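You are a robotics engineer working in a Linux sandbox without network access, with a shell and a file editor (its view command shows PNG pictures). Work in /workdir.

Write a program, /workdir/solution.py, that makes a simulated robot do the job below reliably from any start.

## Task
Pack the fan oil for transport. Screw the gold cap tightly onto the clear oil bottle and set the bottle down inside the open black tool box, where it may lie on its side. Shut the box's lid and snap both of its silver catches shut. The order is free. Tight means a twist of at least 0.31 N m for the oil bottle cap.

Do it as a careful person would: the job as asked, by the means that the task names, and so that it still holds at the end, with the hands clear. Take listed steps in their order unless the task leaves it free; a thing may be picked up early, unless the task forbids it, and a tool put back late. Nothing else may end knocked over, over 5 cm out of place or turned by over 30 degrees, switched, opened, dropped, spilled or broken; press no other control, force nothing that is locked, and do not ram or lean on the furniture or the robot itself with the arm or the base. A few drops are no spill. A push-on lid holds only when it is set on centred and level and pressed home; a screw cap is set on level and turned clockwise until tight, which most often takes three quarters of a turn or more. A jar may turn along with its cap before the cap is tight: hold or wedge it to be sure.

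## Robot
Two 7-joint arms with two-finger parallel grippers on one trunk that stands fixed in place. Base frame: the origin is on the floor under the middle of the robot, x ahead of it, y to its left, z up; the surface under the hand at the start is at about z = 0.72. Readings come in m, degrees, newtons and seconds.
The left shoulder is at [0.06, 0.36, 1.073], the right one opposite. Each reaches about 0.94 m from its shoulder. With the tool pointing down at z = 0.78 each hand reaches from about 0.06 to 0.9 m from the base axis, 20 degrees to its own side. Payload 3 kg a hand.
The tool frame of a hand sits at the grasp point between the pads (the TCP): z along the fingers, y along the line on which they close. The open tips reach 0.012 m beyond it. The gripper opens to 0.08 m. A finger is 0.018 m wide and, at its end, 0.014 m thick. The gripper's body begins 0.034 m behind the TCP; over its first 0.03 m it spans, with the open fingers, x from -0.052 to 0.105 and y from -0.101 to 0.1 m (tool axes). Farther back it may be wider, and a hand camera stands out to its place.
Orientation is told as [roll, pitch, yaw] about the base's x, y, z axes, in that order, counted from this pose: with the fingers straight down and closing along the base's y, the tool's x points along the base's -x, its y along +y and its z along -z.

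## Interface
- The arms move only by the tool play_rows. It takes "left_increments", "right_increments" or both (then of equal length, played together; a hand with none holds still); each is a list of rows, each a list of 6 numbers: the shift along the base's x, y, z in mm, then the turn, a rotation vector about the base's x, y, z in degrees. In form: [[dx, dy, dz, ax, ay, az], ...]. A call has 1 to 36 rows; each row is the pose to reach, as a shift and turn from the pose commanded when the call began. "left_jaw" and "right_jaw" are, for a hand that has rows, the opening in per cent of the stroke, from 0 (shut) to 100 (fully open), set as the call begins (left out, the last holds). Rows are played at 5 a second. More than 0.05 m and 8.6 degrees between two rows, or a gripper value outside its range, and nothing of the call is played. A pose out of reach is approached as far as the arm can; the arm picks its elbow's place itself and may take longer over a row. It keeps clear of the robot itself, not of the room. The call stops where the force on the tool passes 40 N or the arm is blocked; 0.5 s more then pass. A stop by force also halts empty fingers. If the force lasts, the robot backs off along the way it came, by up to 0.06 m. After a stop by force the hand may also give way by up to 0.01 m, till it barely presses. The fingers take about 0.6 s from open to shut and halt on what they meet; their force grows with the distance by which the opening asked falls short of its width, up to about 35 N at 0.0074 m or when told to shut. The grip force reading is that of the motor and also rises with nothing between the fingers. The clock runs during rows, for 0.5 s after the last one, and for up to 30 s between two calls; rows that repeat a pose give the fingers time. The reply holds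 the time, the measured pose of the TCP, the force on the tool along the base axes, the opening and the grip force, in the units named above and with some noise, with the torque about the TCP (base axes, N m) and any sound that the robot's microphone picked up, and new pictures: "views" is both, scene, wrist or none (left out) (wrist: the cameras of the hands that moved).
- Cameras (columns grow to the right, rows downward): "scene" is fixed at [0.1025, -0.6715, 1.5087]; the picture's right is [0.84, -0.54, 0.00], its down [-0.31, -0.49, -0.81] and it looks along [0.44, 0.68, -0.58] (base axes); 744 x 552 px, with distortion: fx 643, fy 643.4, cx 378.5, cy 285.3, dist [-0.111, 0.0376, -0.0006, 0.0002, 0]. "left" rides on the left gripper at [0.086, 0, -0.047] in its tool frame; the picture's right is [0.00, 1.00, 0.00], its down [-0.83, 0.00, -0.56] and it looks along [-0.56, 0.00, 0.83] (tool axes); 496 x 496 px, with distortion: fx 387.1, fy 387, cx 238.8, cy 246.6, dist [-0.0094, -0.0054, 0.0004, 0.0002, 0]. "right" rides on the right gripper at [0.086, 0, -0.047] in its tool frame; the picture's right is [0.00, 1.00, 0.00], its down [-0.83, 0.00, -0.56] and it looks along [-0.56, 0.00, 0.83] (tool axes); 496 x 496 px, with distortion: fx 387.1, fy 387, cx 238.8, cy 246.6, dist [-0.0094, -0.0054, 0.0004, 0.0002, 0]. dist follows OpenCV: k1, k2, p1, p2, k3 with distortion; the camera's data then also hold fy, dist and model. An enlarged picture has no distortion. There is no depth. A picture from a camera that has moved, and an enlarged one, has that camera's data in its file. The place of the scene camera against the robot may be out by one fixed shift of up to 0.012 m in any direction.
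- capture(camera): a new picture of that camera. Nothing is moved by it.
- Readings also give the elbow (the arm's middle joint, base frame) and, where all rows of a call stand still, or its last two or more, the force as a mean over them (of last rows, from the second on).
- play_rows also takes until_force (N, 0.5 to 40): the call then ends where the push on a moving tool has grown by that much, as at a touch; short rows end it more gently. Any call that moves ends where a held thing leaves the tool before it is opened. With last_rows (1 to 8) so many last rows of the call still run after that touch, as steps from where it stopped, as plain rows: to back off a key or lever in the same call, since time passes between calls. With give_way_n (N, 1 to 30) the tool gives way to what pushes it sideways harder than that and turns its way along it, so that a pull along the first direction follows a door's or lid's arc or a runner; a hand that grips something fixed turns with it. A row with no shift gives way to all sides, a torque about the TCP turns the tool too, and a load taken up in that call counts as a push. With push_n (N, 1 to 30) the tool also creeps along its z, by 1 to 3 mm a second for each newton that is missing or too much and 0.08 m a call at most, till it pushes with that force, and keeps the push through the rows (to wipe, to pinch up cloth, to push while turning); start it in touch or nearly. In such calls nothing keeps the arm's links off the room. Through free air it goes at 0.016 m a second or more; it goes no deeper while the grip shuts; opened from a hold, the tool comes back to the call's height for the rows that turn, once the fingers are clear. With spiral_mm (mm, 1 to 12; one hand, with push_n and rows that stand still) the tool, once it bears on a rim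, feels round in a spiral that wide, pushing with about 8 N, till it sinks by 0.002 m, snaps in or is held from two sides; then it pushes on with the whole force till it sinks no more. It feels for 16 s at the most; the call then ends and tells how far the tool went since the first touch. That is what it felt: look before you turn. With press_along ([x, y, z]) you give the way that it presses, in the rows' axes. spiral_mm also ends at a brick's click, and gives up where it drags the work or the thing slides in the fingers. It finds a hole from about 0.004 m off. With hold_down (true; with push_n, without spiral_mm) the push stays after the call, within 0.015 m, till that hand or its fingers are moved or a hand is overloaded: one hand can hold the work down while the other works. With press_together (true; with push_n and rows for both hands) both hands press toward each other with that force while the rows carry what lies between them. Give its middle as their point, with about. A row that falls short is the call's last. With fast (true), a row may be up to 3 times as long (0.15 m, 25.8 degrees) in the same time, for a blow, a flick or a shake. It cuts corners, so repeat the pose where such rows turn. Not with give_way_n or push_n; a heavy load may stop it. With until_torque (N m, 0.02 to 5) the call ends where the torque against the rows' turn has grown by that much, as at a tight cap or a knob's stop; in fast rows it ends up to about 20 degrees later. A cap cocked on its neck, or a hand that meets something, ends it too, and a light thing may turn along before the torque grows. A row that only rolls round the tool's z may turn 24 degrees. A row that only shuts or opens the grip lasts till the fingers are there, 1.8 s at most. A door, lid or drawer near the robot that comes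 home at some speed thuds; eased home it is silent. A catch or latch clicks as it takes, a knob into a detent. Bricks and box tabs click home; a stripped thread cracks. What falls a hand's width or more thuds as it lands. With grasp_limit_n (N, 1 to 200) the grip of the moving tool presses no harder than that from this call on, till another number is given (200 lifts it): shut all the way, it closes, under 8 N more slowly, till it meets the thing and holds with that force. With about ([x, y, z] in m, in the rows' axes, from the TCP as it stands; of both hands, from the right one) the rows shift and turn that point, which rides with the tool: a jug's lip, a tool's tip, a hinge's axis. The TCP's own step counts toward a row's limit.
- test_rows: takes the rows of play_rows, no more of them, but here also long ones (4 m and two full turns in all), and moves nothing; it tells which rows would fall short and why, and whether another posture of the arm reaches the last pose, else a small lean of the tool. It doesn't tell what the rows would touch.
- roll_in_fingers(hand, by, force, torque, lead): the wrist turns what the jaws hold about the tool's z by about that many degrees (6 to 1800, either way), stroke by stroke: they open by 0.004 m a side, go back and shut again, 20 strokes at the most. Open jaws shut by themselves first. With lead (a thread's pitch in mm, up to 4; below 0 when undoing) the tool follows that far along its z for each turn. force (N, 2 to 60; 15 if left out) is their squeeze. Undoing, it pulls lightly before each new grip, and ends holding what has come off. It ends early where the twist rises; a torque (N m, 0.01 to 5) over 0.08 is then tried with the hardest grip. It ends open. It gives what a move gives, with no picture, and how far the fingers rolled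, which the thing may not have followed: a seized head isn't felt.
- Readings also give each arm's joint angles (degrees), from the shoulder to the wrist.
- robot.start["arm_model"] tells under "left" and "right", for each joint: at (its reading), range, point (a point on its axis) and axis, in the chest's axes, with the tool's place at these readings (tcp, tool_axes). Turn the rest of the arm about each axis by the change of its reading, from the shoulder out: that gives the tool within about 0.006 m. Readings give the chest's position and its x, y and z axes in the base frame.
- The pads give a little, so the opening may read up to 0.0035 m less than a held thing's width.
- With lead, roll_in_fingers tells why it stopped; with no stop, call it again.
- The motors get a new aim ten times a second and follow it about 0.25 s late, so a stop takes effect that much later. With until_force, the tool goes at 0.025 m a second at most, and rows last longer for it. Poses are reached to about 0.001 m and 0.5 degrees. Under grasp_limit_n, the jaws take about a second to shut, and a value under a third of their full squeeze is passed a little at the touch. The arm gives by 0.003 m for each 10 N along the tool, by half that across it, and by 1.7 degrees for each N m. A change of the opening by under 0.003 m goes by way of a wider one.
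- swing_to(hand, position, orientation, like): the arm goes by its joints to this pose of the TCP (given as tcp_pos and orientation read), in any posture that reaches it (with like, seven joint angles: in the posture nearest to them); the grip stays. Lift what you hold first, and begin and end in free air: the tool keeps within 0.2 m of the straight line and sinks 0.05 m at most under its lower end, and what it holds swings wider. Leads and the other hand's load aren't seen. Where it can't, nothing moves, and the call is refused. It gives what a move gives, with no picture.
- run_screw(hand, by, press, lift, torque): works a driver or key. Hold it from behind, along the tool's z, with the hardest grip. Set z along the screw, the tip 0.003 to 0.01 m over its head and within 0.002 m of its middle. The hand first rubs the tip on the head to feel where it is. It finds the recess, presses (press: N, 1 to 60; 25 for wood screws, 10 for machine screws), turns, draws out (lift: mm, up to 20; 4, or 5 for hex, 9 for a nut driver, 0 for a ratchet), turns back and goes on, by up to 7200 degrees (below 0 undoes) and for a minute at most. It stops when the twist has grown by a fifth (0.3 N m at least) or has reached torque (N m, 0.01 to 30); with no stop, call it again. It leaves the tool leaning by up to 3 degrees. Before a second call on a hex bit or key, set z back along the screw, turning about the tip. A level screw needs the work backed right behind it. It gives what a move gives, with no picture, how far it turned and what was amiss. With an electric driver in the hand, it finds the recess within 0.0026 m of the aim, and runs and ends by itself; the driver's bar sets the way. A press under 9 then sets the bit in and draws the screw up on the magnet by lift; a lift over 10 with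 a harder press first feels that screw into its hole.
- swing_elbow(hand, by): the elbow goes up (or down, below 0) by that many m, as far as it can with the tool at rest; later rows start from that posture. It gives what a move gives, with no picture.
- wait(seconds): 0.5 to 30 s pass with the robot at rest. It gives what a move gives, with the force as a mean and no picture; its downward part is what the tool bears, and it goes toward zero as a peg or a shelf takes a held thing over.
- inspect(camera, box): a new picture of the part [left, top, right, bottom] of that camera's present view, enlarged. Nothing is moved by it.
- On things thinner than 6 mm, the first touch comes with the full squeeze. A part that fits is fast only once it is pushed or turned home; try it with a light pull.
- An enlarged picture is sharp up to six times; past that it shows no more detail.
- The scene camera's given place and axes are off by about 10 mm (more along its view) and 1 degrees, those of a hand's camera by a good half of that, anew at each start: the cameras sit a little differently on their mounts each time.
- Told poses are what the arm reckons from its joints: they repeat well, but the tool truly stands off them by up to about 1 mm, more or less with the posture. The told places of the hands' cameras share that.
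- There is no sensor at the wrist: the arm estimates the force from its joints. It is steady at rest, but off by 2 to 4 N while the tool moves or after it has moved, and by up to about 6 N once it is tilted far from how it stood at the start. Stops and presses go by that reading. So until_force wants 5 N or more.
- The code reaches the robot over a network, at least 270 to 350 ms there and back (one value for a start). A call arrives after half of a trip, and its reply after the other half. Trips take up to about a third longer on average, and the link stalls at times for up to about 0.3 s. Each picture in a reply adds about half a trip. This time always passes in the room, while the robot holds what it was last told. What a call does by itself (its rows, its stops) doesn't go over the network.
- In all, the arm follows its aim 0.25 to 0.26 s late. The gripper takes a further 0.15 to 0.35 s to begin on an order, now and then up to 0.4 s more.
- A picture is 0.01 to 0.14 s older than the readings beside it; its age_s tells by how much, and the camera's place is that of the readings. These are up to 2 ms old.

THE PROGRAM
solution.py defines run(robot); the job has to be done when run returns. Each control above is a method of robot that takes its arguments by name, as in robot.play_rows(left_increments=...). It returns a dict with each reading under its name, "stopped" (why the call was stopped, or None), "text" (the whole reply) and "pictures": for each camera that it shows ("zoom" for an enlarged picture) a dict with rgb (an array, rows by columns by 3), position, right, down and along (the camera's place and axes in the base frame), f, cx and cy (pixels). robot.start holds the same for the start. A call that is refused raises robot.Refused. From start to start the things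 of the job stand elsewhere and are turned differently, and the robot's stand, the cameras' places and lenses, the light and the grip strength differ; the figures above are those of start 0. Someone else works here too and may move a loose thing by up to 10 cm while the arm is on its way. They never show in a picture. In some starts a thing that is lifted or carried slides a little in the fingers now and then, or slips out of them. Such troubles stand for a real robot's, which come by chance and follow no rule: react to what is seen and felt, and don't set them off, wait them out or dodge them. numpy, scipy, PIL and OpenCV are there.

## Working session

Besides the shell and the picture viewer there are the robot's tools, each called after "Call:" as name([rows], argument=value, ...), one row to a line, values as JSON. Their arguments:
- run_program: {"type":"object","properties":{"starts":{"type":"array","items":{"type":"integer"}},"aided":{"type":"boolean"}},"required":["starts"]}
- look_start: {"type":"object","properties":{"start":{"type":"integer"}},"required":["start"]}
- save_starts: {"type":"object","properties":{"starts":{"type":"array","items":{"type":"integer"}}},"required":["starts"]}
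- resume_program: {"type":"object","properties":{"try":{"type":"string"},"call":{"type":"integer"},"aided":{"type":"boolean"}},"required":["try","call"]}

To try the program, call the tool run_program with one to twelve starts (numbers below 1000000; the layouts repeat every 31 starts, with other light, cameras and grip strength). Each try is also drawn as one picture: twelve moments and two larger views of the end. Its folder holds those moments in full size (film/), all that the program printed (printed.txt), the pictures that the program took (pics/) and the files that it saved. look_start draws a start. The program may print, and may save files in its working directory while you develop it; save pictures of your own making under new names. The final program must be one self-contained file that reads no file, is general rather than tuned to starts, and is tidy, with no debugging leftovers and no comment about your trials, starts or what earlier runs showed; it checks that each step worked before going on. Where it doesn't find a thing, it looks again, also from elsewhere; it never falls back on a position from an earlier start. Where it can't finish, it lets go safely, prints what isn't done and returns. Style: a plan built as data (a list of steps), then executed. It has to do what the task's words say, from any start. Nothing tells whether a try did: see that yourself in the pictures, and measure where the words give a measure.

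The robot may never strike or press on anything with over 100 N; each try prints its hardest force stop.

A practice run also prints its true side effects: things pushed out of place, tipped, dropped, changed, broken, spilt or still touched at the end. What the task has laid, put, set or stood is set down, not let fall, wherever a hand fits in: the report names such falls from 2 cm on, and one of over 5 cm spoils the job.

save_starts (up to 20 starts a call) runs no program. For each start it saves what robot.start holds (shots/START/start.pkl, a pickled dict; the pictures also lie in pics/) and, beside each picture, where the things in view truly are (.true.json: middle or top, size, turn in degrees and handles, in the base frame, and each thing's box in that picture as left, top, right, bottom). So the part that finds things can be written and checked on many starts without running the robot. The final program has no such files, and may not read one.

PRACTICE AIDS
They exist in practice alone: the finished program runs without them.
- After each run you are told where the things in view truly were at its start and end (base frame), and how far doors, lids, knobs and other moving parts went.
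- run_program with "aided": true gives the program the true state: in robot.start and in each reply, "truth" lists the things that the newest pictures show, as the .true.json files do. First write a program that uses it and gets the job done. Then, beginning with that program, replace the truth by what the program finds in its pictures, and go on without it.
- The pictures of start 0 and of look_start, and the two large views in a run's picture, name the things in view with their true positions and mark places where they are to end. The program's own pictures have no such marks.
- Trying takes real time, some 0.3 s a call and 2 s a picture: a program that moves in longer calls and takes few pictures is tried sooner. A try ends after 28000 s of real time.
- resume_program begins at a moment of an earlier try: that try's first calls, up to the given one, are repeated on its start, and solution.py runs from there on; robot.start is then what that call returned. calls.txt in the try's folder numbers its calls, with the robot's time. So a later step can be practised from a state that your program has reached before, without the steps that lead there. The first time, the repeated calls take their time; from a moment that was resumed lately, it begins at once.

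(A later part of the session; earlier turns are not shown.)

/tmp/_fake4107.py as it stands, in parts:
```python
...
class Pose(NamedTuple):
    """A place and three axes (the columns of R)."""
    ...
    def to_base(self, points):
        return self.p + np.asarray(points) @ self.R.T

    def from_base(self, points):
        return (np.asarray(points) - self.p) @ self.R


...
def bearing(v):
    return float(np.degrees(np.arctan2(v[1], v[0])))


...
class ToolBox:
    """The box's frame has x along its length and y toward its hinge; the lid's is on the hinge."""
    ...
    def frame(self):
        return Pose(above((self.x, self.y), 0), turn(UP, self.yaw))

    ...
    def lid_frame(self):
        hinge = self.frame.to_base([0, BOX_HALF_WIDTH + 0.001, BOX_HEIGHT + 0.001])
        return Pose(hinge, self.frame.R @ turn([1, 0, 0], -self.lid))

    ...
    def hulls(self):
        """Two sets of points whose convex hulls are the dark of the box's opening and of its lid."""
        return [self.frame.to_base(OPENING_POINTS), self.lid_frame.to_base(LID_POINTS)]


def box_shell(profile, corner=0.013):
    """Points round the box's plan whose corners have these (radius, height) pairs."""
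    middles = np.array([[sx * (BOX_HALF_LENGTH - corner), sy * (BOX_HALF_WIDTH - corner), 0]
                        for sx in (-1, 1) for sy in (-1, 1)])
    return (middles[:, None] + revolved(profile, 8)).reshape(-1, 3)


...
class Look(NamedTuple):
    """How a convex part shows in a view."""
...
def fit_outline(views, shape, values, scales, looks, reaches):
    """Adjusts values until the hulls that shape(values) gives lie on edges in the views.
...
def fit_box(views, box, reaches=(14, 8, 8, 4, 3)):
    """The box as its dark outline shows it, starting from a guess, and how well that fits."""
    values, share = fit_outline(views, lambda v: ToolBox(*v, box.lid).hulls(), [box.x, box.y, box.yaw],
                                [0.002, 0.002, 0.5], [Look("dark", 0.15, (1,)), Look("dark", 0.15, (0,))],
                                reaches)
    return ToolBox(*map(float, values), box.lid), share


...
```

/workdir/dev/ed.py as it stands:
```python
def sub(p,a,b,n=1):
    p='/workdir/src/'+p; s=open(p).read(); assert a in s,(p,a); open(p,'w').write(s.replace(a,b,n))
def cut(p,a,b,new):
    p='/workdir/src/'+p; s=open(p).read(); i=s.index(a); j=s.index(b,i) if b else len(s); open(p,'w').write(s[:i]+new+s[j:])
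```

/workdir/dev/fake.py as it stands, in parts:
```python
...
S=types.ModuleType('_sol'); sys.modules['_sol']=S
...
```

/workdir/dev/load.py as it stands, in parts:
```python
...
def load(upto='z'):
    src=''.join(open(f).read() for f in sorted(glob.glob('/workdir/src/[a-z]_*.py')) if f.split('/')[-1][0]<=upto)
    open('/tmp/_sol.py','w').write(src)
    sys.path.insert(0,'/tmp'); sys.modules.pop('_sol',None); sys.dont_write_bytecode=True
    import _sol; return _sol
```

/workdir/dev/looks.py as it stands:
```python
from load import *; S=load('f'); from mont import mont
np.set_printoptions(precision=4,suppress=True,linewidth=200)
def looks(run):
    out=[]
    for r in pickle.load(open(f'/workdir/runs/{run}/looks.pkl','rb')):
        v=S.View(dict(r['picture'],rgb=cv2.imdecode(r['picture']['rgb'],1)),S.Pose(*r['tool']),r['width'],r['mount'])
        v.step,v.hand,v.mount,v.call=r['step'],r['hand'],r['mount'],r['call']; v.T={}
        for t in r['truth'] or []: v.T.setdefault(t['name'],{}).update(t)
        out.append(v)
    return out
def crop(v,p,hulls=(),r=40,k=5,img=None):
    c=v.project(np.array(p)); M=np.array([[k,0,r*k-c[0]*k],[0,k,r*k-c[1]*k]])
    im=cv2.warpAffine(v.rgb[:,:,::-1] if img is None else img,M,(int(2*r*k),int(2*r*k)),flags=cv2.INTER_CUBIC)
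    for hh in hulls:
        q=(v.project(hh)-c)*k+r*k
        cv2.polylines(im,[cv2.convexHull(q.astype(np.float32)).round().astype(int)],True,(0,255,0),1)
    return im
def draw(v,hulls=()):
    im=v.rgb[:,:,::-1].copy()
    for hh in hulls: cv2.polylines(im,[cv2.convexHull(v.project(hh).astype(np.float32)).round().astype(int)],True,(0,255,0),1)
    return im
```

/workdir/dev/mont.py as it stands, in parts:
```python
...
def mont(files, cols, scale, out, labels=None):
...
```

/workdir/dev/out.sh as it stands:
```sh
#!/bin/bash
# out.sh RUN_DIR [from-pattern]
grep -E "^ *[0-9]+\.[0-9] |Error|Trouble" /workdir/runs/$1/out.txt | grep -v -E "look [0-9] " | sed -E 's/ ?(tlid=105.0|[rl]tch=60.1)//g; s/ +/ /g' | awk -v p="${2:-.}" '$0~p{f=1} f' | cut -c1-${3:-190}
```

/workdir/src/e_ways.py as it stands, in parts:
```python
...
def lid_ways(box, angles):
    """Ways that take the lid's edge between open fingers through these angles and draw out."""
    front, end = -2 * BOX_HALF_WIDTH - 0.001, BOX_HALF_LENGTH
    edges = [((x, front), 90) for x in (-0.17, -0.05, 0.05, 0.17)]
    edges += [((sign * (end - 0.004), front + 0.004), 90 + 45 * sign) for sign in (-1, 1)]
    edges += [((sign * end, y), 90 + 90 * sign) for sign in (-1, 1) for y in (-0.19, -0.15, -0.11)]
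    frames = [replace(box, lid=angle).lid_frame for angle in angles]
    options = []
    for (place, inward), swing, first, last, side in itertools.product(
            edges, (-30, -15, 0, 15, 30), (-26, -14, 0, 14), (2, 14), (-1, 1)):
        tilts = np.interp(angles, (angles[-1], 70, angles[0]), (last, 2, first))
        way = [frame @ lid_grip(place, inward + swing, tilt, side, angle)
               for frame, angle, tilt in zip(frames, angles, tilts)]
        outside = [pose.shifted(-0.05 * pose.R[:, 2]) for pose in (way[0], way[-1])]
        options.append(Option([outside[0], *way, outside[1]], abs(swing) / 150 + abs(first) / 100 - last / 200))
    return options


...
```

```bash
cd /workdir && dev/out.sh 018_start1014 | head -60; echo ------; dev/out.sh 018_start1022 . 170 | head -150
```

```text
 0.0 STEP free the hands
 7.1 STEP find the things
 19.1 ! posture off 12 10.61 [ 42. 3. -2. 90. 0. 87. 100.] [32.2,3.2,8.2,89.7,-0.5,87.3,100.4]
 40.3 ! posture off 25 7.93 [32. -4. 3. 98. 0. 86. 95.] [24.5,-3.9,10.3,98.2,0.6,85.7,94.6]
 47.0 box Box(0.7319,-0.2371,254.2,105.0) [0.7324]
 47.0 found [0.7227 0.3209 0.73 ] 0.9773 [0.61 0.04 0. ] 0.9025
 47.0 STEP make room for a hand at the cap
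 47.0 STEP pick up the cap
 60.8 look 10 call 36 l [0.7218 0.3206 0.8015] 0.048 bottle[0.608, 0.041, 0.786]y-41.0t0 le cap[0.72, 0.32, 0.732]y-90.0t0 
 60.8 spot cap [0.7208 0.3201] 1 0.9692
 65.9 look 11 call 38 l [0.723 0.321 0.8026] 0.048 bottle[0.608, 0.041, 0.786]y-41.0t0 le cap[0.72, 0.32, 0.732]y-90.0t0 
 65.9 spot cap [0.7205 0.322 ] 1 0.9531
 65.9 bias [ 0. -0.0011] [0.7211 0.3211 0.732 ]
 79.1 take [0.0003 0.0002 0. ] 0.0238
 79.1 look 12 call 48 l [0.7214 0.3213 0.7375] 0.0238 bottle[0.608, 0.041, 0.786]y-41.0t0 le cap[0.72, 0.32, 0.732]y-90.0t0 
 79.1 STEP set the cap on the bottle
 79.1 carry 9 [1.203,0.9,[-20. 2. 22. -0. -14. 1. 9.]]
 88.6 carried [-20. 2. 22. -0. -14. 1. 10.]
 89.7 look 13 call 51 l [0.61 0.0401 0.9001] 0.0238 bottle[0.608, 0.041, 0.786]y-41.0t0 le cap[0.608, 0.039, 0.894]y-105.0t0 
 89.7 spot ring [0.55 0.07 0. ] [0.5574 0.0647] 0.4777 0.2162
 89.7 TROUBLE it is no longer there
 89.7 STEP free the hands
 91.2 carry 6 [1.054,0.9155,[-10. 1. 11. -0. -12. 1. 7.]]
 99.1 carried [-11. 1. 12. -0. -13. 1. 7.]
 99.1 look 14 call 54 l [0.7207 0.3206 0.7981] 0.0238 bottle[0.608, 0.041, 0.786]y-41.0t0 le cap[0.72, 0.319, 0.792]y-90.0t0 
 103.7 ! 56 row 10 (left hand): the force on the tool changed by as much as 
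 105.1 ! 57 row 3 (left hand): the force on the tool changed by as much as w 
 105.1 down [ 0.0012 -0.0002 0. ]
 109.3 look 15 call 61 l [0.7203 0.3215 0.7981] 0.0478 bottle[0.608, 0.041, 0.786]y-41.0t0 le cap[0.722, 0.319, 0.732]y-90.0t0 
 117.5 STEP find the things
 117.5 look 16 call 66 l [0.42 0.4199 1.2496] 0.0478 bottle[0.608, 0.041, 0.786]y-41.0t0 
 121.2 look 17 call 68 l [0.56 0.4995 1.2396] 0.0478 bottle[0.608, 0.041, 0.786]y-41.0t0 
 124.6 ! posture off 69 6.311 [ 1. 10. -4. 78. -3. 106. -61.] [-4.1,9.9,2.6,77.8,-4.4,105.7,-60.4]
 126.6 look 18 call 71 l [0.6204 0.2708 1.2397] 0.0478 bottle[0.608, 0.041, 0.786]y-41.0t0 
 131.1 look 19 call 74 l [0.56 0.0705 1.2401] 0.0478 bottle[0.608, 0.041, 0.786]y-41.0t0 
 136.4 look 20 call 77 l [0.4301 0.2695 1.2402] 0.0478 bottle[0.608, 0.041, 0.786]y-41.0t0 
 138.5 look 21 call 79 r [ 0.4198 -0.4199 1.2499] 0.08 bottle[0.608, 0.041, 0.786]y-41.0t0 
 142.5 look 22 call 81 r [ 0.5601 -0.5605 1.2404] 0.08 bottle[0.608, 0.041, 0.786]y-41.0t0 
 145.1 ! posture off 82 5.839 [ -5. 10. -3. 78. -5. 105. -67.] [-9.7,10.1,2.8,78.2,-5.8,105,-66.2]
 147.2 look 23 call 84 r [ 0.6205 -0.3296 1.2404] 0.08 bottle[0.608, 0.041, 0.786]y-41.0t0 
 151.7 look 24 call 87 r [ 0.5598 -0.1299 1.2394] 0.08 bottle[0.608, 0.041, 0.786]y-41.0t0 
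 155.1 look 25 call 89 r [ 0.4298 -0.3303 1.2403] 0.08 bottle[0.608, 0.041, 0.786]y-41.0t0 
 157.1 box Box(0.7315,-0.2372,254.1,105.0) [0.2361,0.6997]
 157.1 found [0.7258 0.3209 0.728 ] 0.9728 [0.61 0.04 0. ] 0.8784
 157.1 STEP make room for a hand at the cap
 157.1 STEP pick up the cap
 179.0 look 26 call 96 l [0.7263 0.3203 0.803 ] 0.0478 bottle[0.608, 0.041, 0.786]y-41.0t0 le cap[0.722, 0.319, 0.732]y-90.0t0 
 179.0 spot cap [0.7229 0.3189] 1 0.9692
 184.1 look 27 call 98 l [0.7258 0.3214 0.8012] 0.0478 bottle[0.608, 0.041, 0.786]y-41.0t0 le cap[0.722, 0.319, 0.732]y-90.0t0 
 184.1 spot cap [0.7223 0.3209] 1 0.9844
 184.1 bias [-0.0004 -0.001 ] [0.7231 0.32 0.732 ]
 197.6 take [-0.0002 -0.0002 0.0008] 0.0237
 197.6 look 28 call 108 l [0.7229 0.3198 0.7383] 0.0237 bottle[0.608, 0.041, 0.786]y-41.0t0 le cap[0.722, 0.319, 0.732]y-90.0t0 
 197.6 STEP set the cap on the bottle
 197.6 carry 9 [1.344,0.9,[-25. 4. 27. -1. -19. 3. 12.]]
 207.0 carried [-25. 4. 27. -1. -18. 3. 12.]
 208.2 look 29 call 111 l [0.6099 0.0401 0.8998] 0.0237 bottle[0.608, 0.041, 0.786]y-41.0t0 le cap[0.609, 0.04, 0.894]y-105.0t0 
 208.2 spot ring [ 0.555 -0.005 0. ] [0.5599 0.0043] 0.4581 0.1382
 208.2 TROUBLE it is no longer there
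 208.2 END cpu 26.19
------
 0.0 STEP free the hands
 8.2 STEP find the things
 20.1 ! posture off 12 10.21 [ 42. 3. -2. 90. 0. 87. 100.] [32.6,3.1,7.8,89.9,-0.7,87.1,100.5]
 41.8 ! posture off 25 8.242 [32. -4. 3. 98. 0. 86. 95.] [24.2,-4,10.5,98.3,0.7,85.5,94.5]
 48.8 box Box(0.6561,-0.2789,257.2,105.0) [0.6407]
 48.8 found [0.569 0.2173 0.728 ] 0.9269 [0.625 0.21 0. ] 0.9643
 48.8 STEP make room for a hand at the cap
 59.8 look 10 call 34 l [0.6256 0.2107 0.9005] 0.08 bottle[0.626, 0.211, 0.786]y-171.0t0 le cap[0.57, 0.22, 0.732]y-90.0t0 
 59.8 spot ring [0.61 0.215 0. ] [0.6262 0.2115] 1 0.7483
 65.0 look 11 call 36 l [0.625 0.2093 0.8995] 0.08 bottle[0.626, 0.211, 0.786]y-171.0t0 le cap[0.57, 0.22, 0.732]y-90.0t0 
 65.0 spot ring [0.6262 0.2115 0. ] [0.6275 0.2109] 1 0.8188
 65.0 bias [0.0007 0.0004] [0.6267 0.2109 0.83 ]
 79.0 take [ 0.0002 -0.0002 -0.0001] 0.0183
 83.8 TROUBLE the bottle didn't come along
 83.8 STEP free the hands
 95.2 STEP find the things
 95.2 look 12 call 54 l [0.42 0.4199 1.2507] 0.0423 bottle[0.62, 0.13, 0.786]y-171.0t0 
 99.2 look 13 call 56 l [0.5604 0.4998 1.24 ] 0.0423 bottle[0.62, 0.13, 0.786]y-171.0t0 
 101.9 ! posture off 57 6.571 [ 1. 10. -4. 77. -3. 106. -61.] [-4.4,10.2,3,77.3,-4.6,106.3,-60.4]
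 104.0 look 14 call 59 l [0.6199 0.2702 1.2405] 0.0423 bottle[0.62, 0.13, 0.786]y-171.0t0 
 108.7 look 15 call 62 l [0.5597 0.0699 1.2408] 0.0423 bottle[0.62, 0.13, 0.786]y-171.0t0 
 113.4 look 16 call 65 l [0.4303 0.2702 1.2403] 0.0423 bottle[0.62, 0.13, 0.786]y-171.0t0 
 115.8 look 17 call 67 r [ 0.42 -0.4199 1.2503] 0.08 bottle[0.62, 0.13, 0.786]y-171.0t0 
 120.0 look 18 call 69 r [ 0.5599 -0.5601 1.24 ] 0.08 bottle[0.62, 0.13, 0.786]y-171.0t0 
 123.0 ! posture off 70 5.23 [ -4. 10. -4. 78. -5. 105. -67.] [-8.6,10.3,1.6,78,-5.6,105.1,-66.4]
 125.1 look 19 call 72 r [ 0.6203 -0.3299 1.2405] 0.08 bottle[0.62, 0.13, 0.786]y-171.0t0 
 129.7 look 20 call 75 r [ 0.5595 -0.1302 1.2405] 0.08 bottle[0.62, 0.13, 0.786]y-171.0t0 
 133.3 look 21 call 77 r [ 0.4301 -0.3301 1.2399] 0.08 bottle[0.62, 0.13, 0.786]y-171.0t0 
 135.4 box Box(0.6561,-0.2786,257.2,105.0) [0.1192,0.6018]
 135.4 found [0.5709 0.2165 0.728 ] 0.9076 [0.62 0.13 0. ] 0.9639
 135.4 STEP make room for a hand at the cap
 135.4 STEP pick up the cap
 153.6 look 22 call 83 l [0.5713 0.2165 0.8025] 0.0484 bottle[0.62, 0.13, 0.786]y-171.0t0 le cap[0.57, 0.22, 0.732]y-90.0t0 
 153.6 spot cap [0.5714 0.2194] 1 1
 157.0 look 23 call 85 l [0.5712 0.2166 0.8025] 0.0484 bottle[0.62, 0.13, 0.786]y-171.0t0 le cap[0.57, 0.22, 0.732]y-90.0t0 
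 157.0 spot cap [0.5713 0.2204] 1 0.8226
 157.0 bias [-0.0004 0.0008] [0.5707 0.2199 0.732 ]
 171.1 take [ 0. -0.0007 -0. ] 0.0241
 171.1 look 24 call 95 l [0.5707 0.2192 0.7375] 0.0241 bottle[0.62, 0.13, 0.786]y-171.0t0 le cap[0.571, 0.22, 0.732]y-90.0t0 
 171.1 STEP set the cap on the bottle
 171.1 carry 9 [0.9437,0.9155,[-4. -0. 4. 0. -2. -0. 2.]]
 178.5 carried [-5. 0. 6. -0. -3. 0. 2.]
 179.7 look 25 call 98 l [0.6199 0.1305 0.9003] 0.0241 bottle[0.62, 0.13, 0.786]y-171.0t0 le cap[0.62, 0.131, 0.895]y-105.0t1 
 179.7 spot ring [0.62 0.13 0. ] [0.6213 0.1308] 1 0.75
 184.9 look 26 call 100 l [0.6197 0.1302 0.9001] 0.0241 bottle[0.62, 0.13, 0.786]y-171.0t0 le cap[0.619, 0.13, 0.895]y25.0t0 
 184.9 spot ring [0.6113 0.1208 0. ] [0.6203 0.13 ] 1 0.777
 184.9 bias [0.0006 0.0003] [0.621 0.1301 0.83 ]
 184.9 carry 9 [0.5035,0.9155,[-3. -0. 3. 0. -2. -0. 1.]]
 191.4 carried [-2. -0. 2. 0. -2. -0. 2.]
 191.4 look 27 call 102 l [0.6214 0.1287 0.8979] 0.0241 bottle[0.62, 0.13, 0.786]y-171.0t0 le cap[0.621, 0.129, 0.893]y-75.0t0 
 195.3 ! 104 row 6 (left hand): the force on the tool changed by as much as w 
 195.3 seat [ 0.0002 -0.0004 0.0176]
 200.5 ! 108 row 5 (left hand): the force on the tool changed by as much as w 
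 200.5 seat [0.0009 0.0002 0.0174]
 205.9 ! 111 row 12 (left hand): the force on the tool changed by as much as 
 205.9 seat [-0.0007 0.0009 0.0002]
 209.1 STEP screw the cap down
 213.1 look 28 call 116 l [0.6208 0.1301 0.9149] 0.048 bottle[0.62, 0.131, 0.786]y-171.0t0 le cap[0.62, 0.131, 0.847]y-75.0t0 
 213.1 spot cap [0.6228 0.1307] 1 0.9677
 218.4 look 29 call 118 l [0.6219 0.1304 0.9142] 0.048 bottle[0.62, 0.131, 0.786]y-171.0t0 le cap[0.62, 0.131, 0.847]y-75.0t0 
 218.4 spot cap [0.6193 0.1292] 1 1
 218.4 bias [-0.002 0.0004] [0.6207 0.1308 0.845 ]
 237.9 take [-0.0004 -0.0016 0.0008] 0.0238
 243.0 stroke -140 [ 0.0017 -0.0012 -0.0006]
 248.1 stroke -140 [ 0.0004 -0.002 -0.0021]
 252.5 STEP bring the bottle near the right hand
 252.5 STEP pick up the bottle
 255.9 ! posture off 134 6.158 [-13. -2. 21. 119. -13. 68. -87.] [-19.5,-2.2,27,119.1,-13,67.9,-87.9]
 267.5 look 30 call 140 r [0.6209 0.131 0.9149] 0.08 bottle[0.62, 0.128, 0.786]y152.0t0 le cap[0.62, 0.128, 0.845]y5.0t0 
 267.5 spot cap [0.6203 0.1284] 1 0.8281
 272.8 look 31 call 142 r [0.6204 0.131 0.9159] 0.08 bottle[0.62, 0.128, 0.786]y152.0t0 le cap[0.62, 0.128, 0.845]y5.0t0 
 272.8 spot cap [0.6191 0.1292] 1 0.9048
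 272.8 bias [-0.0005 -0.0006] [0.6195 0.1285 0.845 ]
 287.4 take [ 0.0006 -0.0006 0.0008] 0.0237
 287.4 look 32 call 152 r [0.6201 0.1279 0.8513] 0.0237 bottle[0.62, 0.128, 0.786]y152.0t0 le cap[0.62, 0.128, 0.845]y5.0t0 
 287.4 STEP tighten the cap
 287.4 tighten plans [2.032,2.24,2.457,2.22,2.125,2.39]
 287.4 carry 12 [0.3081,0.9525,[-5. 0. 7. -0. -5. 0. 3.]]
 292.5 ! 153 row 8 (right hand): the held thing left the tool; the commanded 
 292.5 TROUBLE the right hand lost what it held
 292.5 STEP free the hands
 304.9 STEP find the things
 304.9 look 33 call 161 l [0.4202 0.42 1.2505] 0.0478 bottle[0.62, 0.127, 0.786]y176.0t0 
 307.3 look 34 call 163 l [0.5303 0.3398 1.2402] 0.0478 bottle[0.62, 0.127, 0.786]y176.0t0 
 310.8 ! posture off 164 6.367 [ 10. 3. 0. 87. 10. 100. 5.] [3.7,2.9,6.4,87.2,10.1,99.6,5]
 312.8 look 35 call 166 l [0.5896 0.1105 1.2398] 0.0478 bottle[0.62, 0.127, 0.786]y176.0t0 le cap[0.62, 0.127, 0.845]y29.0t0 
 312.8 TROUBLE the left hand can't get there
 312.8 STEP free the hands
 317.2 ! posture off 168 5.142 [ 4. -6. 1. 94. 10. 102. 19.] [8.7,-6,-4,94.1,9.6,101.8,19.9]
 320.9 STEP find the things
 320.9 look 36 call 171 l [0.4198 0.4196 1.2492] 0.0478 bottle[0.62, 0.127, 0.786]y176.0t0 
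 324.8 look 37 call 173 l [0.5 0.4203 1.2401] 0.0478 bottle[0.62, 0.127, 0.786]y176.0t0 
 329.7 look 38 call 176 l [0.5599 0.1892 1.2406] 0.0478 bottle[0.62, 0.127, 0.786]y176.0t0 le cap[0.62, 0.127, 0.845]y29.0t0 
 333.3 ! posture off 177 11.11 [ 42. 3. -2. 90. 0. 87. 100.] [31.7,2.9,8.7,90,-0.5,86.9,100.6]
 333.3 look 39 call 178 l [ 0.4997 -0.0097 1.2405] 0.0478 bottle[0.62, 0.127, 0.786]y176.0t0 le cap[0.62, 0.127, 0.845]y29.0t0 
 337.8 look 40 call 181 l [0.3691 0.1902 1.2402] 0.0478 bottle[0.62, 0.127, 0.786]y176.0t0 
 341.6 look 41 call 184 r [ 0.4197 -0.4202 1.2496] 0.0241 bottle[0.62, 0.127, 0.786]y176.0t0 
 345.0 look 42 call 186 r [ 0.5 -0.4807 1.2394] 0.0241 bottle[0.62, 0.127, 0.786]y176.0t0 
 350.0 look 43 call 189 r [ 0.56 -0.25 1.2404] 0.0241 bottle[0.62, 0.127, 0.786]y176.0t0 
 353.6 ! posture off 190 7.742 [32. -4. 3. 98. 0. 86. 95.] [24.7,-3.9,10,98.1,0.7,85.8,94.9]
 353.6 look 44 call 191 r [ 0.4998 -0.0498 1.2401] 0.0241 bottle[0.62, 0.127, 0.786]y176.0t0 le cap[0.62, 0.127, 0.845]y29.0t0 
 358.3 look 45 call 194 r [ 0.3703 -0.2501 1.2398] 0.0241 bottle[0.62, 0.127, 0.786]y176.0t0 
 360.8 box Box(0.6561,-0.2792,257.1,105.0) [0.1133,0.6334]
 360.8 found [0.6216 0.1248 0.844 ] 0.9985 [0.615 0.125 0. ] 0.9479
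 360.8 STEP bring the bottle near the right hand
 360.8 STEP pick up the bottle
 382.1 look 46 call 200 r [0.6217 0.1249 0.9161] 0.0241 bottle[0.62, 0.127, 0.786]y176.0t0 le cap[0.62, 0.127, 0.845]y29.0t0 
 382.1 spot cap [0.6197 0.128 ] 0.8506 1
 387.4 look 47 call 202 r [0.6219 0.1245 0.9153] 0.0241 bottle[0.62, 0.127, 0.786]y176.0t0 le cap[0.62, 0.127, 0.845]y29.0t0 
 387.4 spot cap [0.62 0.1266] 1 0.9844
 387.4 bias [-0.0005 -0.0007] [0.6195 0.1272 0.845 ]
 401.5 take [-0.0002 0. 0.0004] 0.0239
 401.5 look 48 call 212 r [0.6193 0.1272 0.8509] 0.0239 bottle[0.62, 0.127, 0.787]y176.0t0 le cap[0.619, 0.127, 0.845]y29.0t0 
 401.5 STEP tighten the cap
 401.5 tighten plans [2.218,2.352,2.454,2.236,2.407,2.333]
 401.5 carry 12 [0.2896,0.9525,[-15. 2. 22. -0. -17. 1. 8.]]
 411.1 carried [-16. 2. 23. -0. -18. 1. 9.]
 420.0 look 49 call 218 l [0.5643 0.2223 0.8903] 0.0798 bottle[0.62, 0.128, 0.888]y-64.0t1 le cap[0.62, 0.128, 0.946]y149.0t1 
 421.6 look 50 call 220 r [0.6185 0.1282 0.9517] 0.0239 bottle[0.619, 0.128, 0.888]y-64.0t0 le cap[0.619, 0.128, 0.946]y149.0t0 
 441.6 twists [0. 0.03 0.22 0.38 0.48 0.04 0.43 0.54 0.6 ]
 446.9 look 51 call 235 l [0.5639 0.2226 0.8902] 0.0796 bottle[0.619, 0.128, 0.89]y-74.0t0 le cap[0.619, 0.128, 0.948]y111.0t0 
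 453.3 STEP stand the bottle in the box
 453.3 carry 9 [1.013,1.002,[ 13. 0. -15. -0. 6. 0. -4.]]
 461.7 carried [ 13. 1. -15. -0. 7. 1. -4.]
 461.7 look 52 call 239 r [ 0.7026 -0.2832 1.0029] 0.0238 bottle[0.703, -0.283, 0.939]y153.0t0 le cap[0.703, -0.283, 0.997]y-22.0t0 
 467.2 ! 241 row 10 (right hand): the force on the tool changed by as much as 
 468.6 ! 242 row 3 (right hand): the force on the tool changed by as much as 
 468.6 down [ 0.0001 -0.0002 0.0001]
 472.8 look 53 call 246 r [ 0.7017 -0.2839 0.9148] 0.0478 bottle[0.703, -0.284, 0.79]y153.0t0 le cap[0.703, -0.284, 0.848]y-22.0t0 rtch=60.2 ltch=60.2
 472.8 look 54 call 247 r [ 0.7017 -0.2839 0.9148] 0.0478 bottle[0.703, -0.284, 0.79]y153.0t0 le cap[0.703, -0.284, 0.848]y-22.0t0 rtch=60.2 ltch=60.2
 476.7 look 55 call 249 r [ 0.6227 -0.2223 1.24 ] 0.0478 bottle[0.703, -0.284, 0.79]y153.0t0 le cap[0.703, -0.284, 0.848]y-22.0t0 rtch=60.2 ltch=60.2
 481.5 look 56 call 251 r [ 0.5813 -0.4081 1.2112] 0.0478 bottle[0.703, -0.284, 0.79]y153.0t0 le cap[0.703, -0.284, 0.848]y-22.0t0 rtch=60.2 ltch=60.2
 481.5 box Box(0.6559,-0.2793,257.3,105.0) [0.2796,0.6184]
 481.5 stowed [-0.0058 0.0465 0.004 ] [-0.0047 0.0474 0.13 ] 1
 481.5 STEP shut the lid
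 481.5 hands [[right,0.6741]]
 498.2 look 57 call 255 r [ 0.7828 -0.5349 1.0647] 0.0798 bottle[0.703, -0.284, 0.79]y153.0t0 le cap[0.703, -0.284, 0.848]y-22.0t0 rtch=60.2 ltch=60.2
 507.8 look 58 call 258 r [ 0.5308 -0.446 0.9088] 0.0798 bottle[0.703, -0.284, 0.79]y153.0t0 le cap[0.703, -0.284, 0.848]y-22.0t0 rtch=60.4 ltch=60.4
 514.6 ! posture off 261 6.193 [-16. -4. -2. 132. 70. 71. -8.] [-22.2,-3.9,3.7,131.6,69.5,71.4,-7.6]
 516.6 ! posture off 262 12.71 [ -3. 2. -2. 108. 42. 82. 30.] [-15.2,1.7,10.5,107.9,41.4,82.3,31.1]
 518.5 look 59 call 264 r [ 0.6228 -0.2224 1.2401] 0.0798 bottle[0.703, -0.284, 0.79]y153.0t0 le cap[0.703, -0.284, 0.848]y-22.0t0 rtch=60.4 ltch=60.4
 523.1 look 60 call 266 r [ 0.6232 -0.3369 1.2401] 0.0798 bottle[0.703, -0.284, 0.79]y153.0t0 le cap[0.703, -0.284, 0.848]y-22.0t0 rtch=60.4 ltch=60.4
 523.1 box Box(0.6559,-0.2793,257.3,105.0) [0.3034,0.5702]
 523.1 TROUBLE the lid is still open
 523.1 STEP free the hands
 533.4 STEP find the things
 533.4 look 61 call 271 l [0.4198 0.42 1.2497] 0.0796 bottle[0.703, -0.284, 0.79]y153.0t0 rtch=60.4 ltch=60.4
 537.3 look 62 call 273 l [0.56 0.5001 1.2403] 0.0796 bottle[0.703, -0.284, 0.79]y153.0t0 rtch=60.4 ltch=60.4
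 542.1 look 63 call 276 l [0.6195 0.2698 1.2407] 0.0796 bottle[0.703, -0.284, 0.79]y153.0t0 rtch=60.4 ltch=60.4
 546.8 look 64 call 279 l [0.5599 0.07 1.2401] 0.0796 bottle[0.703, -0.284, 0.79]y153.0t0 rtch=60.4 ltch=60.4
```

```bash
cd /workdir/dev && cat load.py mont.py; cat > /tmp/v1.py <<'E'
from looks import *
a=looks('018_start1014'); b=looks('018_start1022')
box=S.ToolBox(0.6559,-0.2793,257.3)
ims=[draw(a[13]),draw(a[29]),draw(b[57],box.hulls()),draw(b[58])]
cv2.imwrite('/tmp/m1.png',np.vstack([np.hstack(ims[:2]),np.hstack(ims[2:])]))
print(b[57].tool, b[57].T.get('tool box'))
E
PYTHONPATH=. python3 /tmp/v1.py; sed -n 252,260p ../runs/018_start1022/calls.txt | cut -c1-300
```

```text
import glob,sys,types,pickle,time
import numpy as np, cv2
def load(upto='z'):
    src=''.join(open(f).read() for f in sorted(glob.glob('/workdir/src/[a-z]_*.py')) if f.split('/')[-1][0]<=upto)
    open('/tmp/_sol.py','w').write(src)
    sys.path.insert(0,'/tmp'); sys.modules.pop('_sol',None); sys.dont_write_bytecode=True
    import _sol; return _sol
import sys, cv2, numpy as np
def mont(files, cols, scale, out, labels=None):
    ims=[]
    for i,f in enumerate(files):
        im=cv2.imread(f) if isinstance(f,str) else f.copy()
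        im=cv2.resize(im,None,fx=scale,fy=scale,interpolation=cv2.INTER_AREA if scale<1 else cv2.INTER_CUBIC)
        if labels: cv2.putText(im,str(labels[i]),(5,18),0,0.6,(0,255,255),2)
        ims.append(im)
    h=max(i.shape[0] for i in ims); w=max(i.shape[1] for i in ims)
    rows=(len(ims)+cols-1)//cols
    M=np.zeros((rows*h,cols*w,3),np.uint8)
    for i,im in enumerate(ims):
        r,c=divmod(i,cols); M[r*h:r*h+im.shape[0],c*w:c*w+im.shape[1]]=im
    cv2.imwrite(out,M)
252 492.5 s play_rows
253 495.4 s swing_to
254 498.2 s swing_to
255 498.5 s capture
256 500.6 s play_rows
257 507.8 s play_rows
258 508.2 s capture
259 511.1 s play_rows
260 512.6 s swing_toTraceback (most recent call last):
  File "/tmp/v1.py", line 1, in <module>
    from looks import *
  File "/workdir/dev/looks.py", line 1, in <module>
    from load import *; S=load('f'); from mont import mont
    ^^^^^^^^^^^^^^^^^^
  File "/workdir/dev/load.py", line 2, in <module>
    import numpy as np, cv2
ModuleNotFoundError: No module named 'cv2'
```

View /tmp/m1.png

```text
The path /tmp/m1.png does not exist. Please provide a valid path.
```

```bash
cd /workdir/dev && echo $PYTHONPATH; cp /tmp/v1.py v1.py; python3 v1.py
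```

```text
Pose(p=array([ 0.7828, -0.5349,  1.0647]), R=array([[ 0.336 ,  0.9192,  0.2055],
       [ 0.6482, -0.384 ,  0.6575],
       [ 0.6833, -0.0877, -0.7249]])) {'name': 'tool box', 'top': [0.655, -0.278, 0.724], 'size': [0.4, 0.21, 0.123], 'yaw': -103.0, 'centre': [0.654, -0.278, 0.781], 'tilt': 0, 'foot_top_z': [0.72, 0.843]}
```

View /tmp/m1.png

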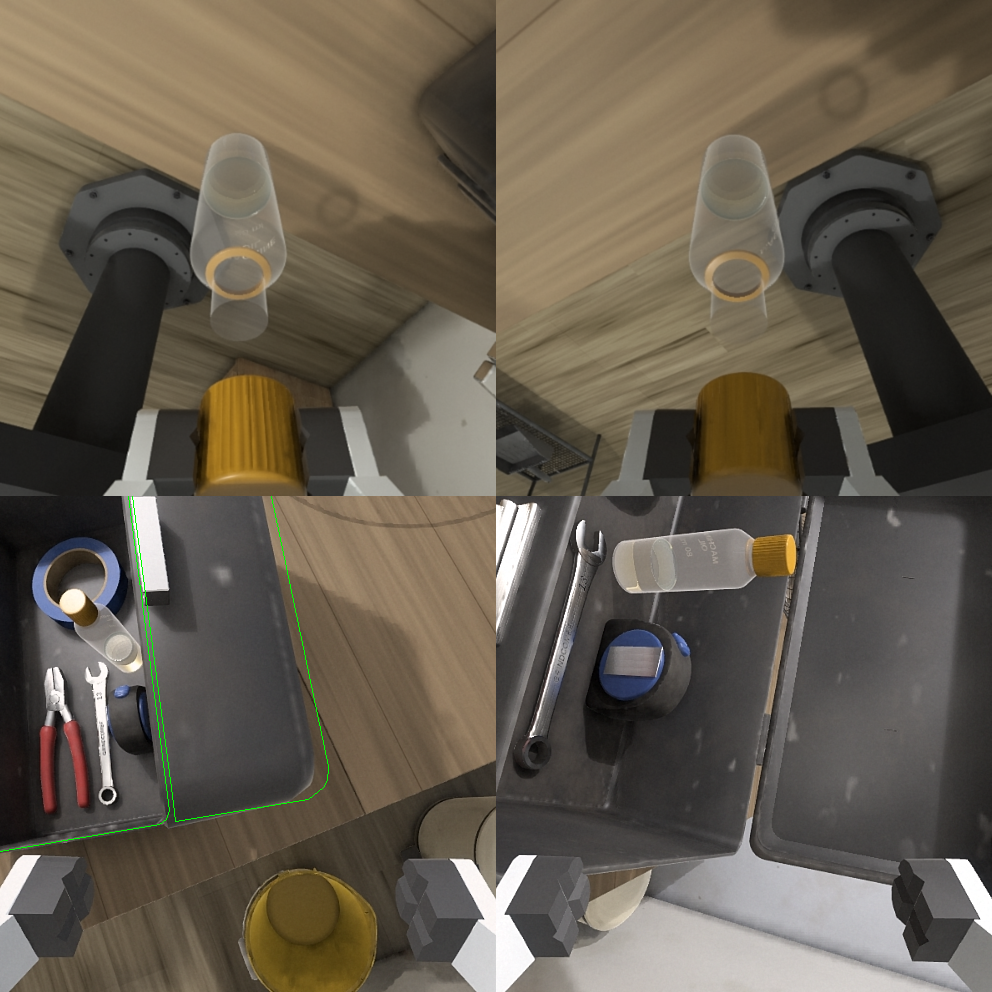

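```bash
cd /workdir/dev && cat > v1.py <<'E'
from looks import *
import glob,os
for d in sorted(glob.glob('/workdir/runs/01[678]_*')):
    if not os.path.exists(d+'/looks.pkl'): continue
    L=pickle.load(open(d+'/looks.pkl','rb'))
    prev=''
    for i,r in enumerate(L):
        if r['step']=='shut the lid' and prev!='shut the lid':
            T={}
            for rr in L[:i+1]:
                for t in rr['truth'] or []: T.setdefault(t['name'],{}).update(t)
            b=T['tool box']; c=b['centre']; box=S.ToolBox(c[0],c[1],b['yaw'])
            tool=S.Pose(*r['tool']); f=box.lid_frame
            p=f.from_base(tool.p+0.05*tool.R[:,2]); z=tool.R[:,2]@f.R; y=tool.R[:,1]@f.R
            lid=[t['now'] for rr in L[i+1:i+3] for t in rr['truth'] or [] if t['name'].endswith('lid') and 'now' in t]
            print(os.path.basename(d),r['hand'],p,'inward %.0f tilt %.0f'%(S.bearing(z),-np.degrees(np.arcsin(z[2]))),'side',np.sign(y[2]),lid)
        prev=r['step']
E
python3 v1.py; ls ../runs/018_start1022/film
```

```text
016_start0 right [-0.0732 -0.3007 -0.2214] inward 104 tilt -9 side 1.0 [105.0, 105.0]
016_start3 right [-0.0073 -0.2422 -0.3251] inward 90 tilt -15 side 1.0 [105.0, 105.0]
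016_start4 right [ 0.0753 -0.3154 -0.1689] inward 75 tilt -19 side -1.0 [105.0, 105.0]
016_start7 right [ 0.1373 -0.2946 -0.1275] inward 90 tilt -15 side -1.0 [105.0, 105.0]
017_start1 right [-0.1932 -0.1904  0.0336] inward -0 tilt -0 side -1.0 [7.3, -0.0]
017_start10 left [ 0.1907 -0.1912  0.0339] inward -180 tilt 0 side -1.0 [7.1, -0.0]
017_start14 right [-0.0496 -0.1987  0.0276] inward 90 tilt -14 side -1.0 [7.3, -0.0]
017_start19 right [-0.192  -0.1901  0.0321] inward -0 tilt -0 side 1.0 [7.1, -0.0]
017_start27 right [-0.0517 -0.2032  0.0311] inward 90 tilt 0 side 1.0 [6.9, -0.0]
017_start6 left [ 0.1921 -0.1905  0.0322] inward -180 tilt -0 side -1.0 [6.9, -0.0]
018_start1002 left [ 0.1911 -0.1899  0.0313] inward 180 tilt -0 side -1.0 [7.0, -0.0]
018_start1003 left [-0.1916 -0.1912  0.0334] inward -0 tilt 0 side -1.0 [7.4, -0.0]
018_start1012 left [ 0.1899 -0.2019  0.0343] inward 120 tilt 0 side -1.0 [7.3, -0.0]
018_start1013 right [-0.1677 -0.1997  0.0281] inward 90 tilt -14 side -1.0 [7.4, -0.0]
018_start1020 right [ 0.0479 -0.2031  0.0338] inward 90 tilt 0 side -1.0 [7.5, -0.0]
018_start1021 right [ 0.1851 -0.199   0.0299] inward 135 tilt -14 side 1.0 [-0.0, -0.0]
018_start1022 right [ 0.187  -0.1989  0.0294] inward 135 tilt -14 side 1.0 [105.0, 105.0]
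018_start1022 right [ 0.1879 -0.1991  0.0291] inward 135 tilt -14 side 1.0 [105.0, 105.0]
00_0s.png
01_23s.png
02_56s.png
03_82s.png
04_109s.png
05_148s.png
06_202s.png
07_251s.png
08_314s.png
09_398s.png
10_518s.png
11_627s.png
```

```bash
cd /workdir/dev && cat t_lid.py; cat > v1.py <<'E'
from looks import *
ims=[]
for run in ('018_start1012','018_start1002','018_start1003'):
    a=looks(run)
    vs=[v for v in a if v.step in('shut the lid',)]
    b=[v.T['tool box'] for v in a if 'tool box' in v.T][-1]; c=b['centre']
    box=S.ToolBox(c[0],c[1],b['yaw'],0)
    box,sh=S.fit_box(vs[-2:],box); print(box,sh,c,b['yaw'])
    v=vs[-1]
    for sx,sy in ((1,-1),(-1,-1),(1,1)):
        p=box.frame.to_base([sx*0.195,sy*0.1,0.16])
        full=S.box_shell(((0.013,0.124),(0.013,0.18)),0.013)
        ims.append(crop(v,p,[box.hulls()[1]],r=40,k=4))
    ims.append(cv2.resize(draw(vs[1]),(320,320)))
mont(ims,4,1,'/tmp/m1.png')
E
python3 v1.py
```

```text
from fake import *
def lid(n,end=10):
    R=Fake(n); S.note=lambda *a:None; job=S.Job(R); job.box=R.box
    angles=np.linspace(105,end,17); moving=[replace(job.box,lid=a).blocks() for a in (angles[0],*angles,angles[-1])]
    O=S.lid_ways(job.box,angles); out=[]
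    for h in job.hands:
        o=job.other(h); m=h.plan(O,[*S.FIXTURES,S.SMALL_THINGS,*o.arm.blocks(o.home,o.parts)],0.08,moving=moving)
        out.append(m and (round(float(m.cost),2),job.box.frame.from_base(m.way[-2].p).round(2).tolist()))
    print(n,end,out,flush=True)
for n in sys.argv[1:]:
    for e in (10,): lid(int(n),e)Traceback (most recent call last):
  File "/workdir/dev/v1.py", line 6, in <module>
    b=[v.T['tool box'] for v in a if 'tool box' in v.T][-1]; c=b['centre']
                                                               ~^^^^^^^^^^
KeyError: 'centre'
```

View /tmp/m1.png

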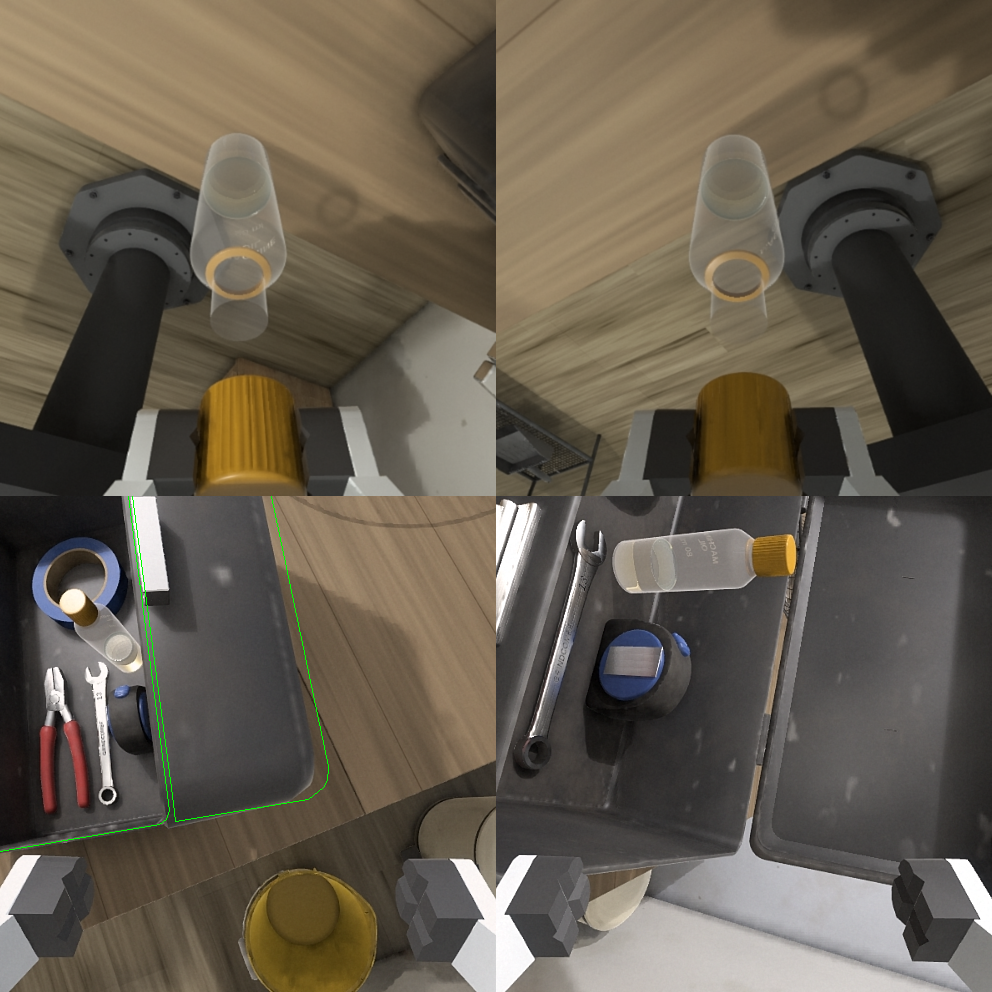

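```bash
cd /workdir/dev && cat > v1.py <<'E'
from looks import *
def lidpts(v):
    hl,hw,rc,rt,th,taper=v
    prof=[(0,0.001)]+[(-taper-rt*(1-np.cos(a)),th-rt*(1-np.sin(a))) for a in np.radians([0,22,45,68,90])]
    m=np.array([[sx*(hl-rc),sy*(hw-rc),0] for sx in(-1,1) for sy in(-1,1)])
    out=[]
    for mm in m:
        a=np.radians(np.linspace(0,90,5)); d=np.c_[np.sign(mm[0])*np.cos(a),np.sign(mm[1])*np.sin(a),0*a]
        for dr,z in prof: out.append(mm+d*(rc+dr)+[0,0,z])
    return np.vstack(out)-[0,0.106,0]
ims=[]
for run in ('018_start1012','018_start1002','018_start1003','017_start14','017_start6','018_start1022'):
    a=looks(run)
    vs=[v for v in a if v.step in('shut the lid',)]
    b=[v.T['tool box'] for v in a if 'centre' in v.T.get('tool box',{})][0]; c=b['centre']
    op=a[:10]+[vs[0]]+[v for v in a if v.step.startswith('stand the bottle in')][-2:]
    shape=lambda v:[S.ToolBox(*v[:3]).hulls()[0],S.ToolBox(*v[:3]).lid_frame.to_base(lidpts(v[3:]))]
    v,sh=S.fit_outline(op,shape,[c[0],c[1],b['yaw'],0.198,0.103,0.018,0.012,0.056,0],[.002,.002,.5]+[.002]*6,[S.Look("dark", 0.15, (1,)), S.Look("dark", 0.15, (0,))],(10,8,4,3))
    print(run,v[:3]-[c[0],c[1],b['yaw']],v[3:],sh)
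    ims.append(draw(vs[0],shape(v)))
mont(ims,3,0.8,'/tmp/m1.png')
E
python3 v1.py
```

```text
018_start1012 [-0.0016 -0.0024  0.3202] [0.1997 0.1089 0.0306 0.0237 0.0545 0.0004] 0.43358531317494603
018_start1002 [-0.0002 -0.0008  0.3256] [0.2001 0.1089 0.0239 0.0133 0.055  0.0017] 0.5124378109452736
018_start1003 [ 0.0043 -0.0059  0.2859] [ 0.2026  0.1071  0.0232 -0.0115  0.0457  0.0101] 0.4585635359116022
017_start14 [-0.0041  0.0029 -0.2715] [ 0.1949  0.0981  0.0078 -0.0287  0.0407  0.0223] 0.36093990755007704
017_start6 [0.0005 0.0005 0.3775] [0.2001 0.1115 0.0228 0.0096 0.0561 0.0093] 0.49635036496350365
018_start1022 [-0.0003 -0.0004  1.1131] [ 0.2023  0.1022  0.0321 -0.009   0.0543  0.009 ] 0.33280444268147563
```

View /tmp/m1.png

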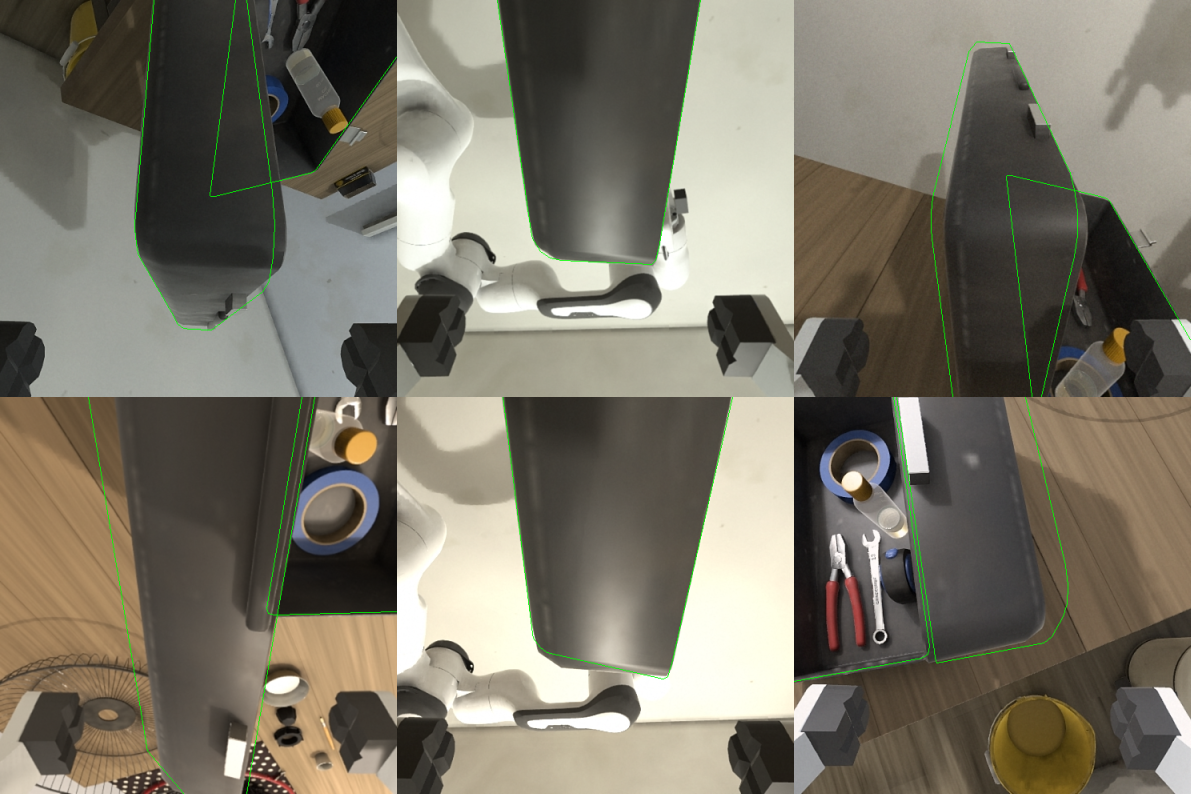

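```bash
cd /workdir/dev && python3 - <<'E'
from ed import *
sub('e_ways.py',"""    edges += [((sign * (end - 0.004), front + 0.004), 90 + 45 * sign) for sign in (-1, 1)]
""","")
sub('e_ways.py',"for y in (-0.19, -0.15, -0.11)]","for y in (-0.18, -0.145, -0.11)]")
sub('e_ways.py',"for x in (-0.17, -0.05, 0.05, 0.17)]","for x in (-0.165, -0.05, 0.05, 0.165)]")
E
(python3 t_lid.py $(seq 0 15) > /tmp/l1.txt &  python3 t_lid.py $(seq 16 30) > /tmp/l2.txt; wait); cat /tmp/l1.txt /tmp/l2.txt
```

```text
0 10 [(0.19, [-0.2, -0.07, 0.19]), (0.5, [0.2, -0.07, 0.19])]
1 10 [(0.74, [-0.2, -0.07, 0.19]), (0.24, [-0.2, -0.07, 0.19])]
2 10 [(0.72, [0.16, -0.09, 0.19]), (0.4, [-0.2, -0.07, 0.19])]
3 10 [None, (0.24, [0.05, -0.09, 0.19])]
4 10 [(0.81, [0.16, -0.09, 0.19]), (0.25, [-0.2, -0.07, 0.19])]
5 10 [(0.61, [-0.2, -0.07, 0.19]), (0.64, [0.19, -0.07, 0.18])]
6 10 [(0.25, [0.2, -0.07, 0.19]), (0.53, [-0.19, -0.07, 0.18])]
7 10 [(0.29, [0.2, -0.07, 0.19]), (0.61, [0.2, -0.07, 0.19])]
8 10 [(0.19, [-0.2, -0.07, 0.19]), (1.33, [-0.16, -0.09, 0.19])]
9 10 [(0.3, [-0.2, -0.07, 0.19]), (1.05, [-0.19, -0.07, 0.18])]
10 10 [(0.27, [0.2, -0.07, 0.19]), (0.37, [-0.2, -0.07, 0.19])]
11 10 [(0.19, [-0.2, -0.07, 0.19]), (0.64, [0.19, -0.07, 0.18])]
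12 10 [(0.8, [0.16, -0.09, 0.19]), (0.58, [0.05, -0.09, 0.19])]
13 10 [(0.27, [0.2, -0.07, 0.19]), (1.41, [-0.19, -0.07, 0.18])]
14 10 [None, (0.89, [-0.05, -0.09, 0.19])]
15 10 [(0.31, [0.16, -0.1, 0.19]), (0.29, [0.2, -0.07, 0.19])]
16 10 [(0.26, [0.2, -0.07, 0.19]), (1.1, [-0.05, -0.09, 0.19])]
17 10 [(0.44, [-0.2, -0.07, 0.19]), (0.51, [-0.2, -0.07, 0.19])]
18 10 [(0.35, [-0.2, -0.07, 0.19]), (0.54, [-0.2, -0.07, 0.19])]
19 10 [(0.4, [0.16, -0.09, 0.19]), (0.35, [-0.2, -0.07, 0.19])]
20 10 [(0.7, [0.16, -0.1, 0.19]), (1.19, [0.19, -0.07, 0.18])]
21 10 [(1.0, [-0.19, -0.07, 0.18]), (0.62, [-0.16, -0.09, 0.19])]
22 10 [None, (0.59, [0.2, -0.07, 0.19])]
23 10 [(0.32, [0.16, -0.1, 0.19]), (1.31, [0.19, -0.07, 0.18])]
24 10 [(0.19, [-0.2, -0.07, 0.19]), (1.05, [-0.19, -0.07, 0.18])]
25 10 [(0.31, [-0.2, -0.07, 0.19]), (1.84, [0.19, -0.06, 0.18])]
26 10 [None, (0.52, [0.2, -0.07, 0.19])]
27 10 [None, (0.28, [-0.05, -0.09, 0.19])]
28 10 [None, (0.22, [0.05, -0.09, 0.19])]
29 10 [None, (1.03, [-0.05, -0.09, 0.19])]
30 10 [None, (1.14, [0.19, -0.07, 0.18])]
```

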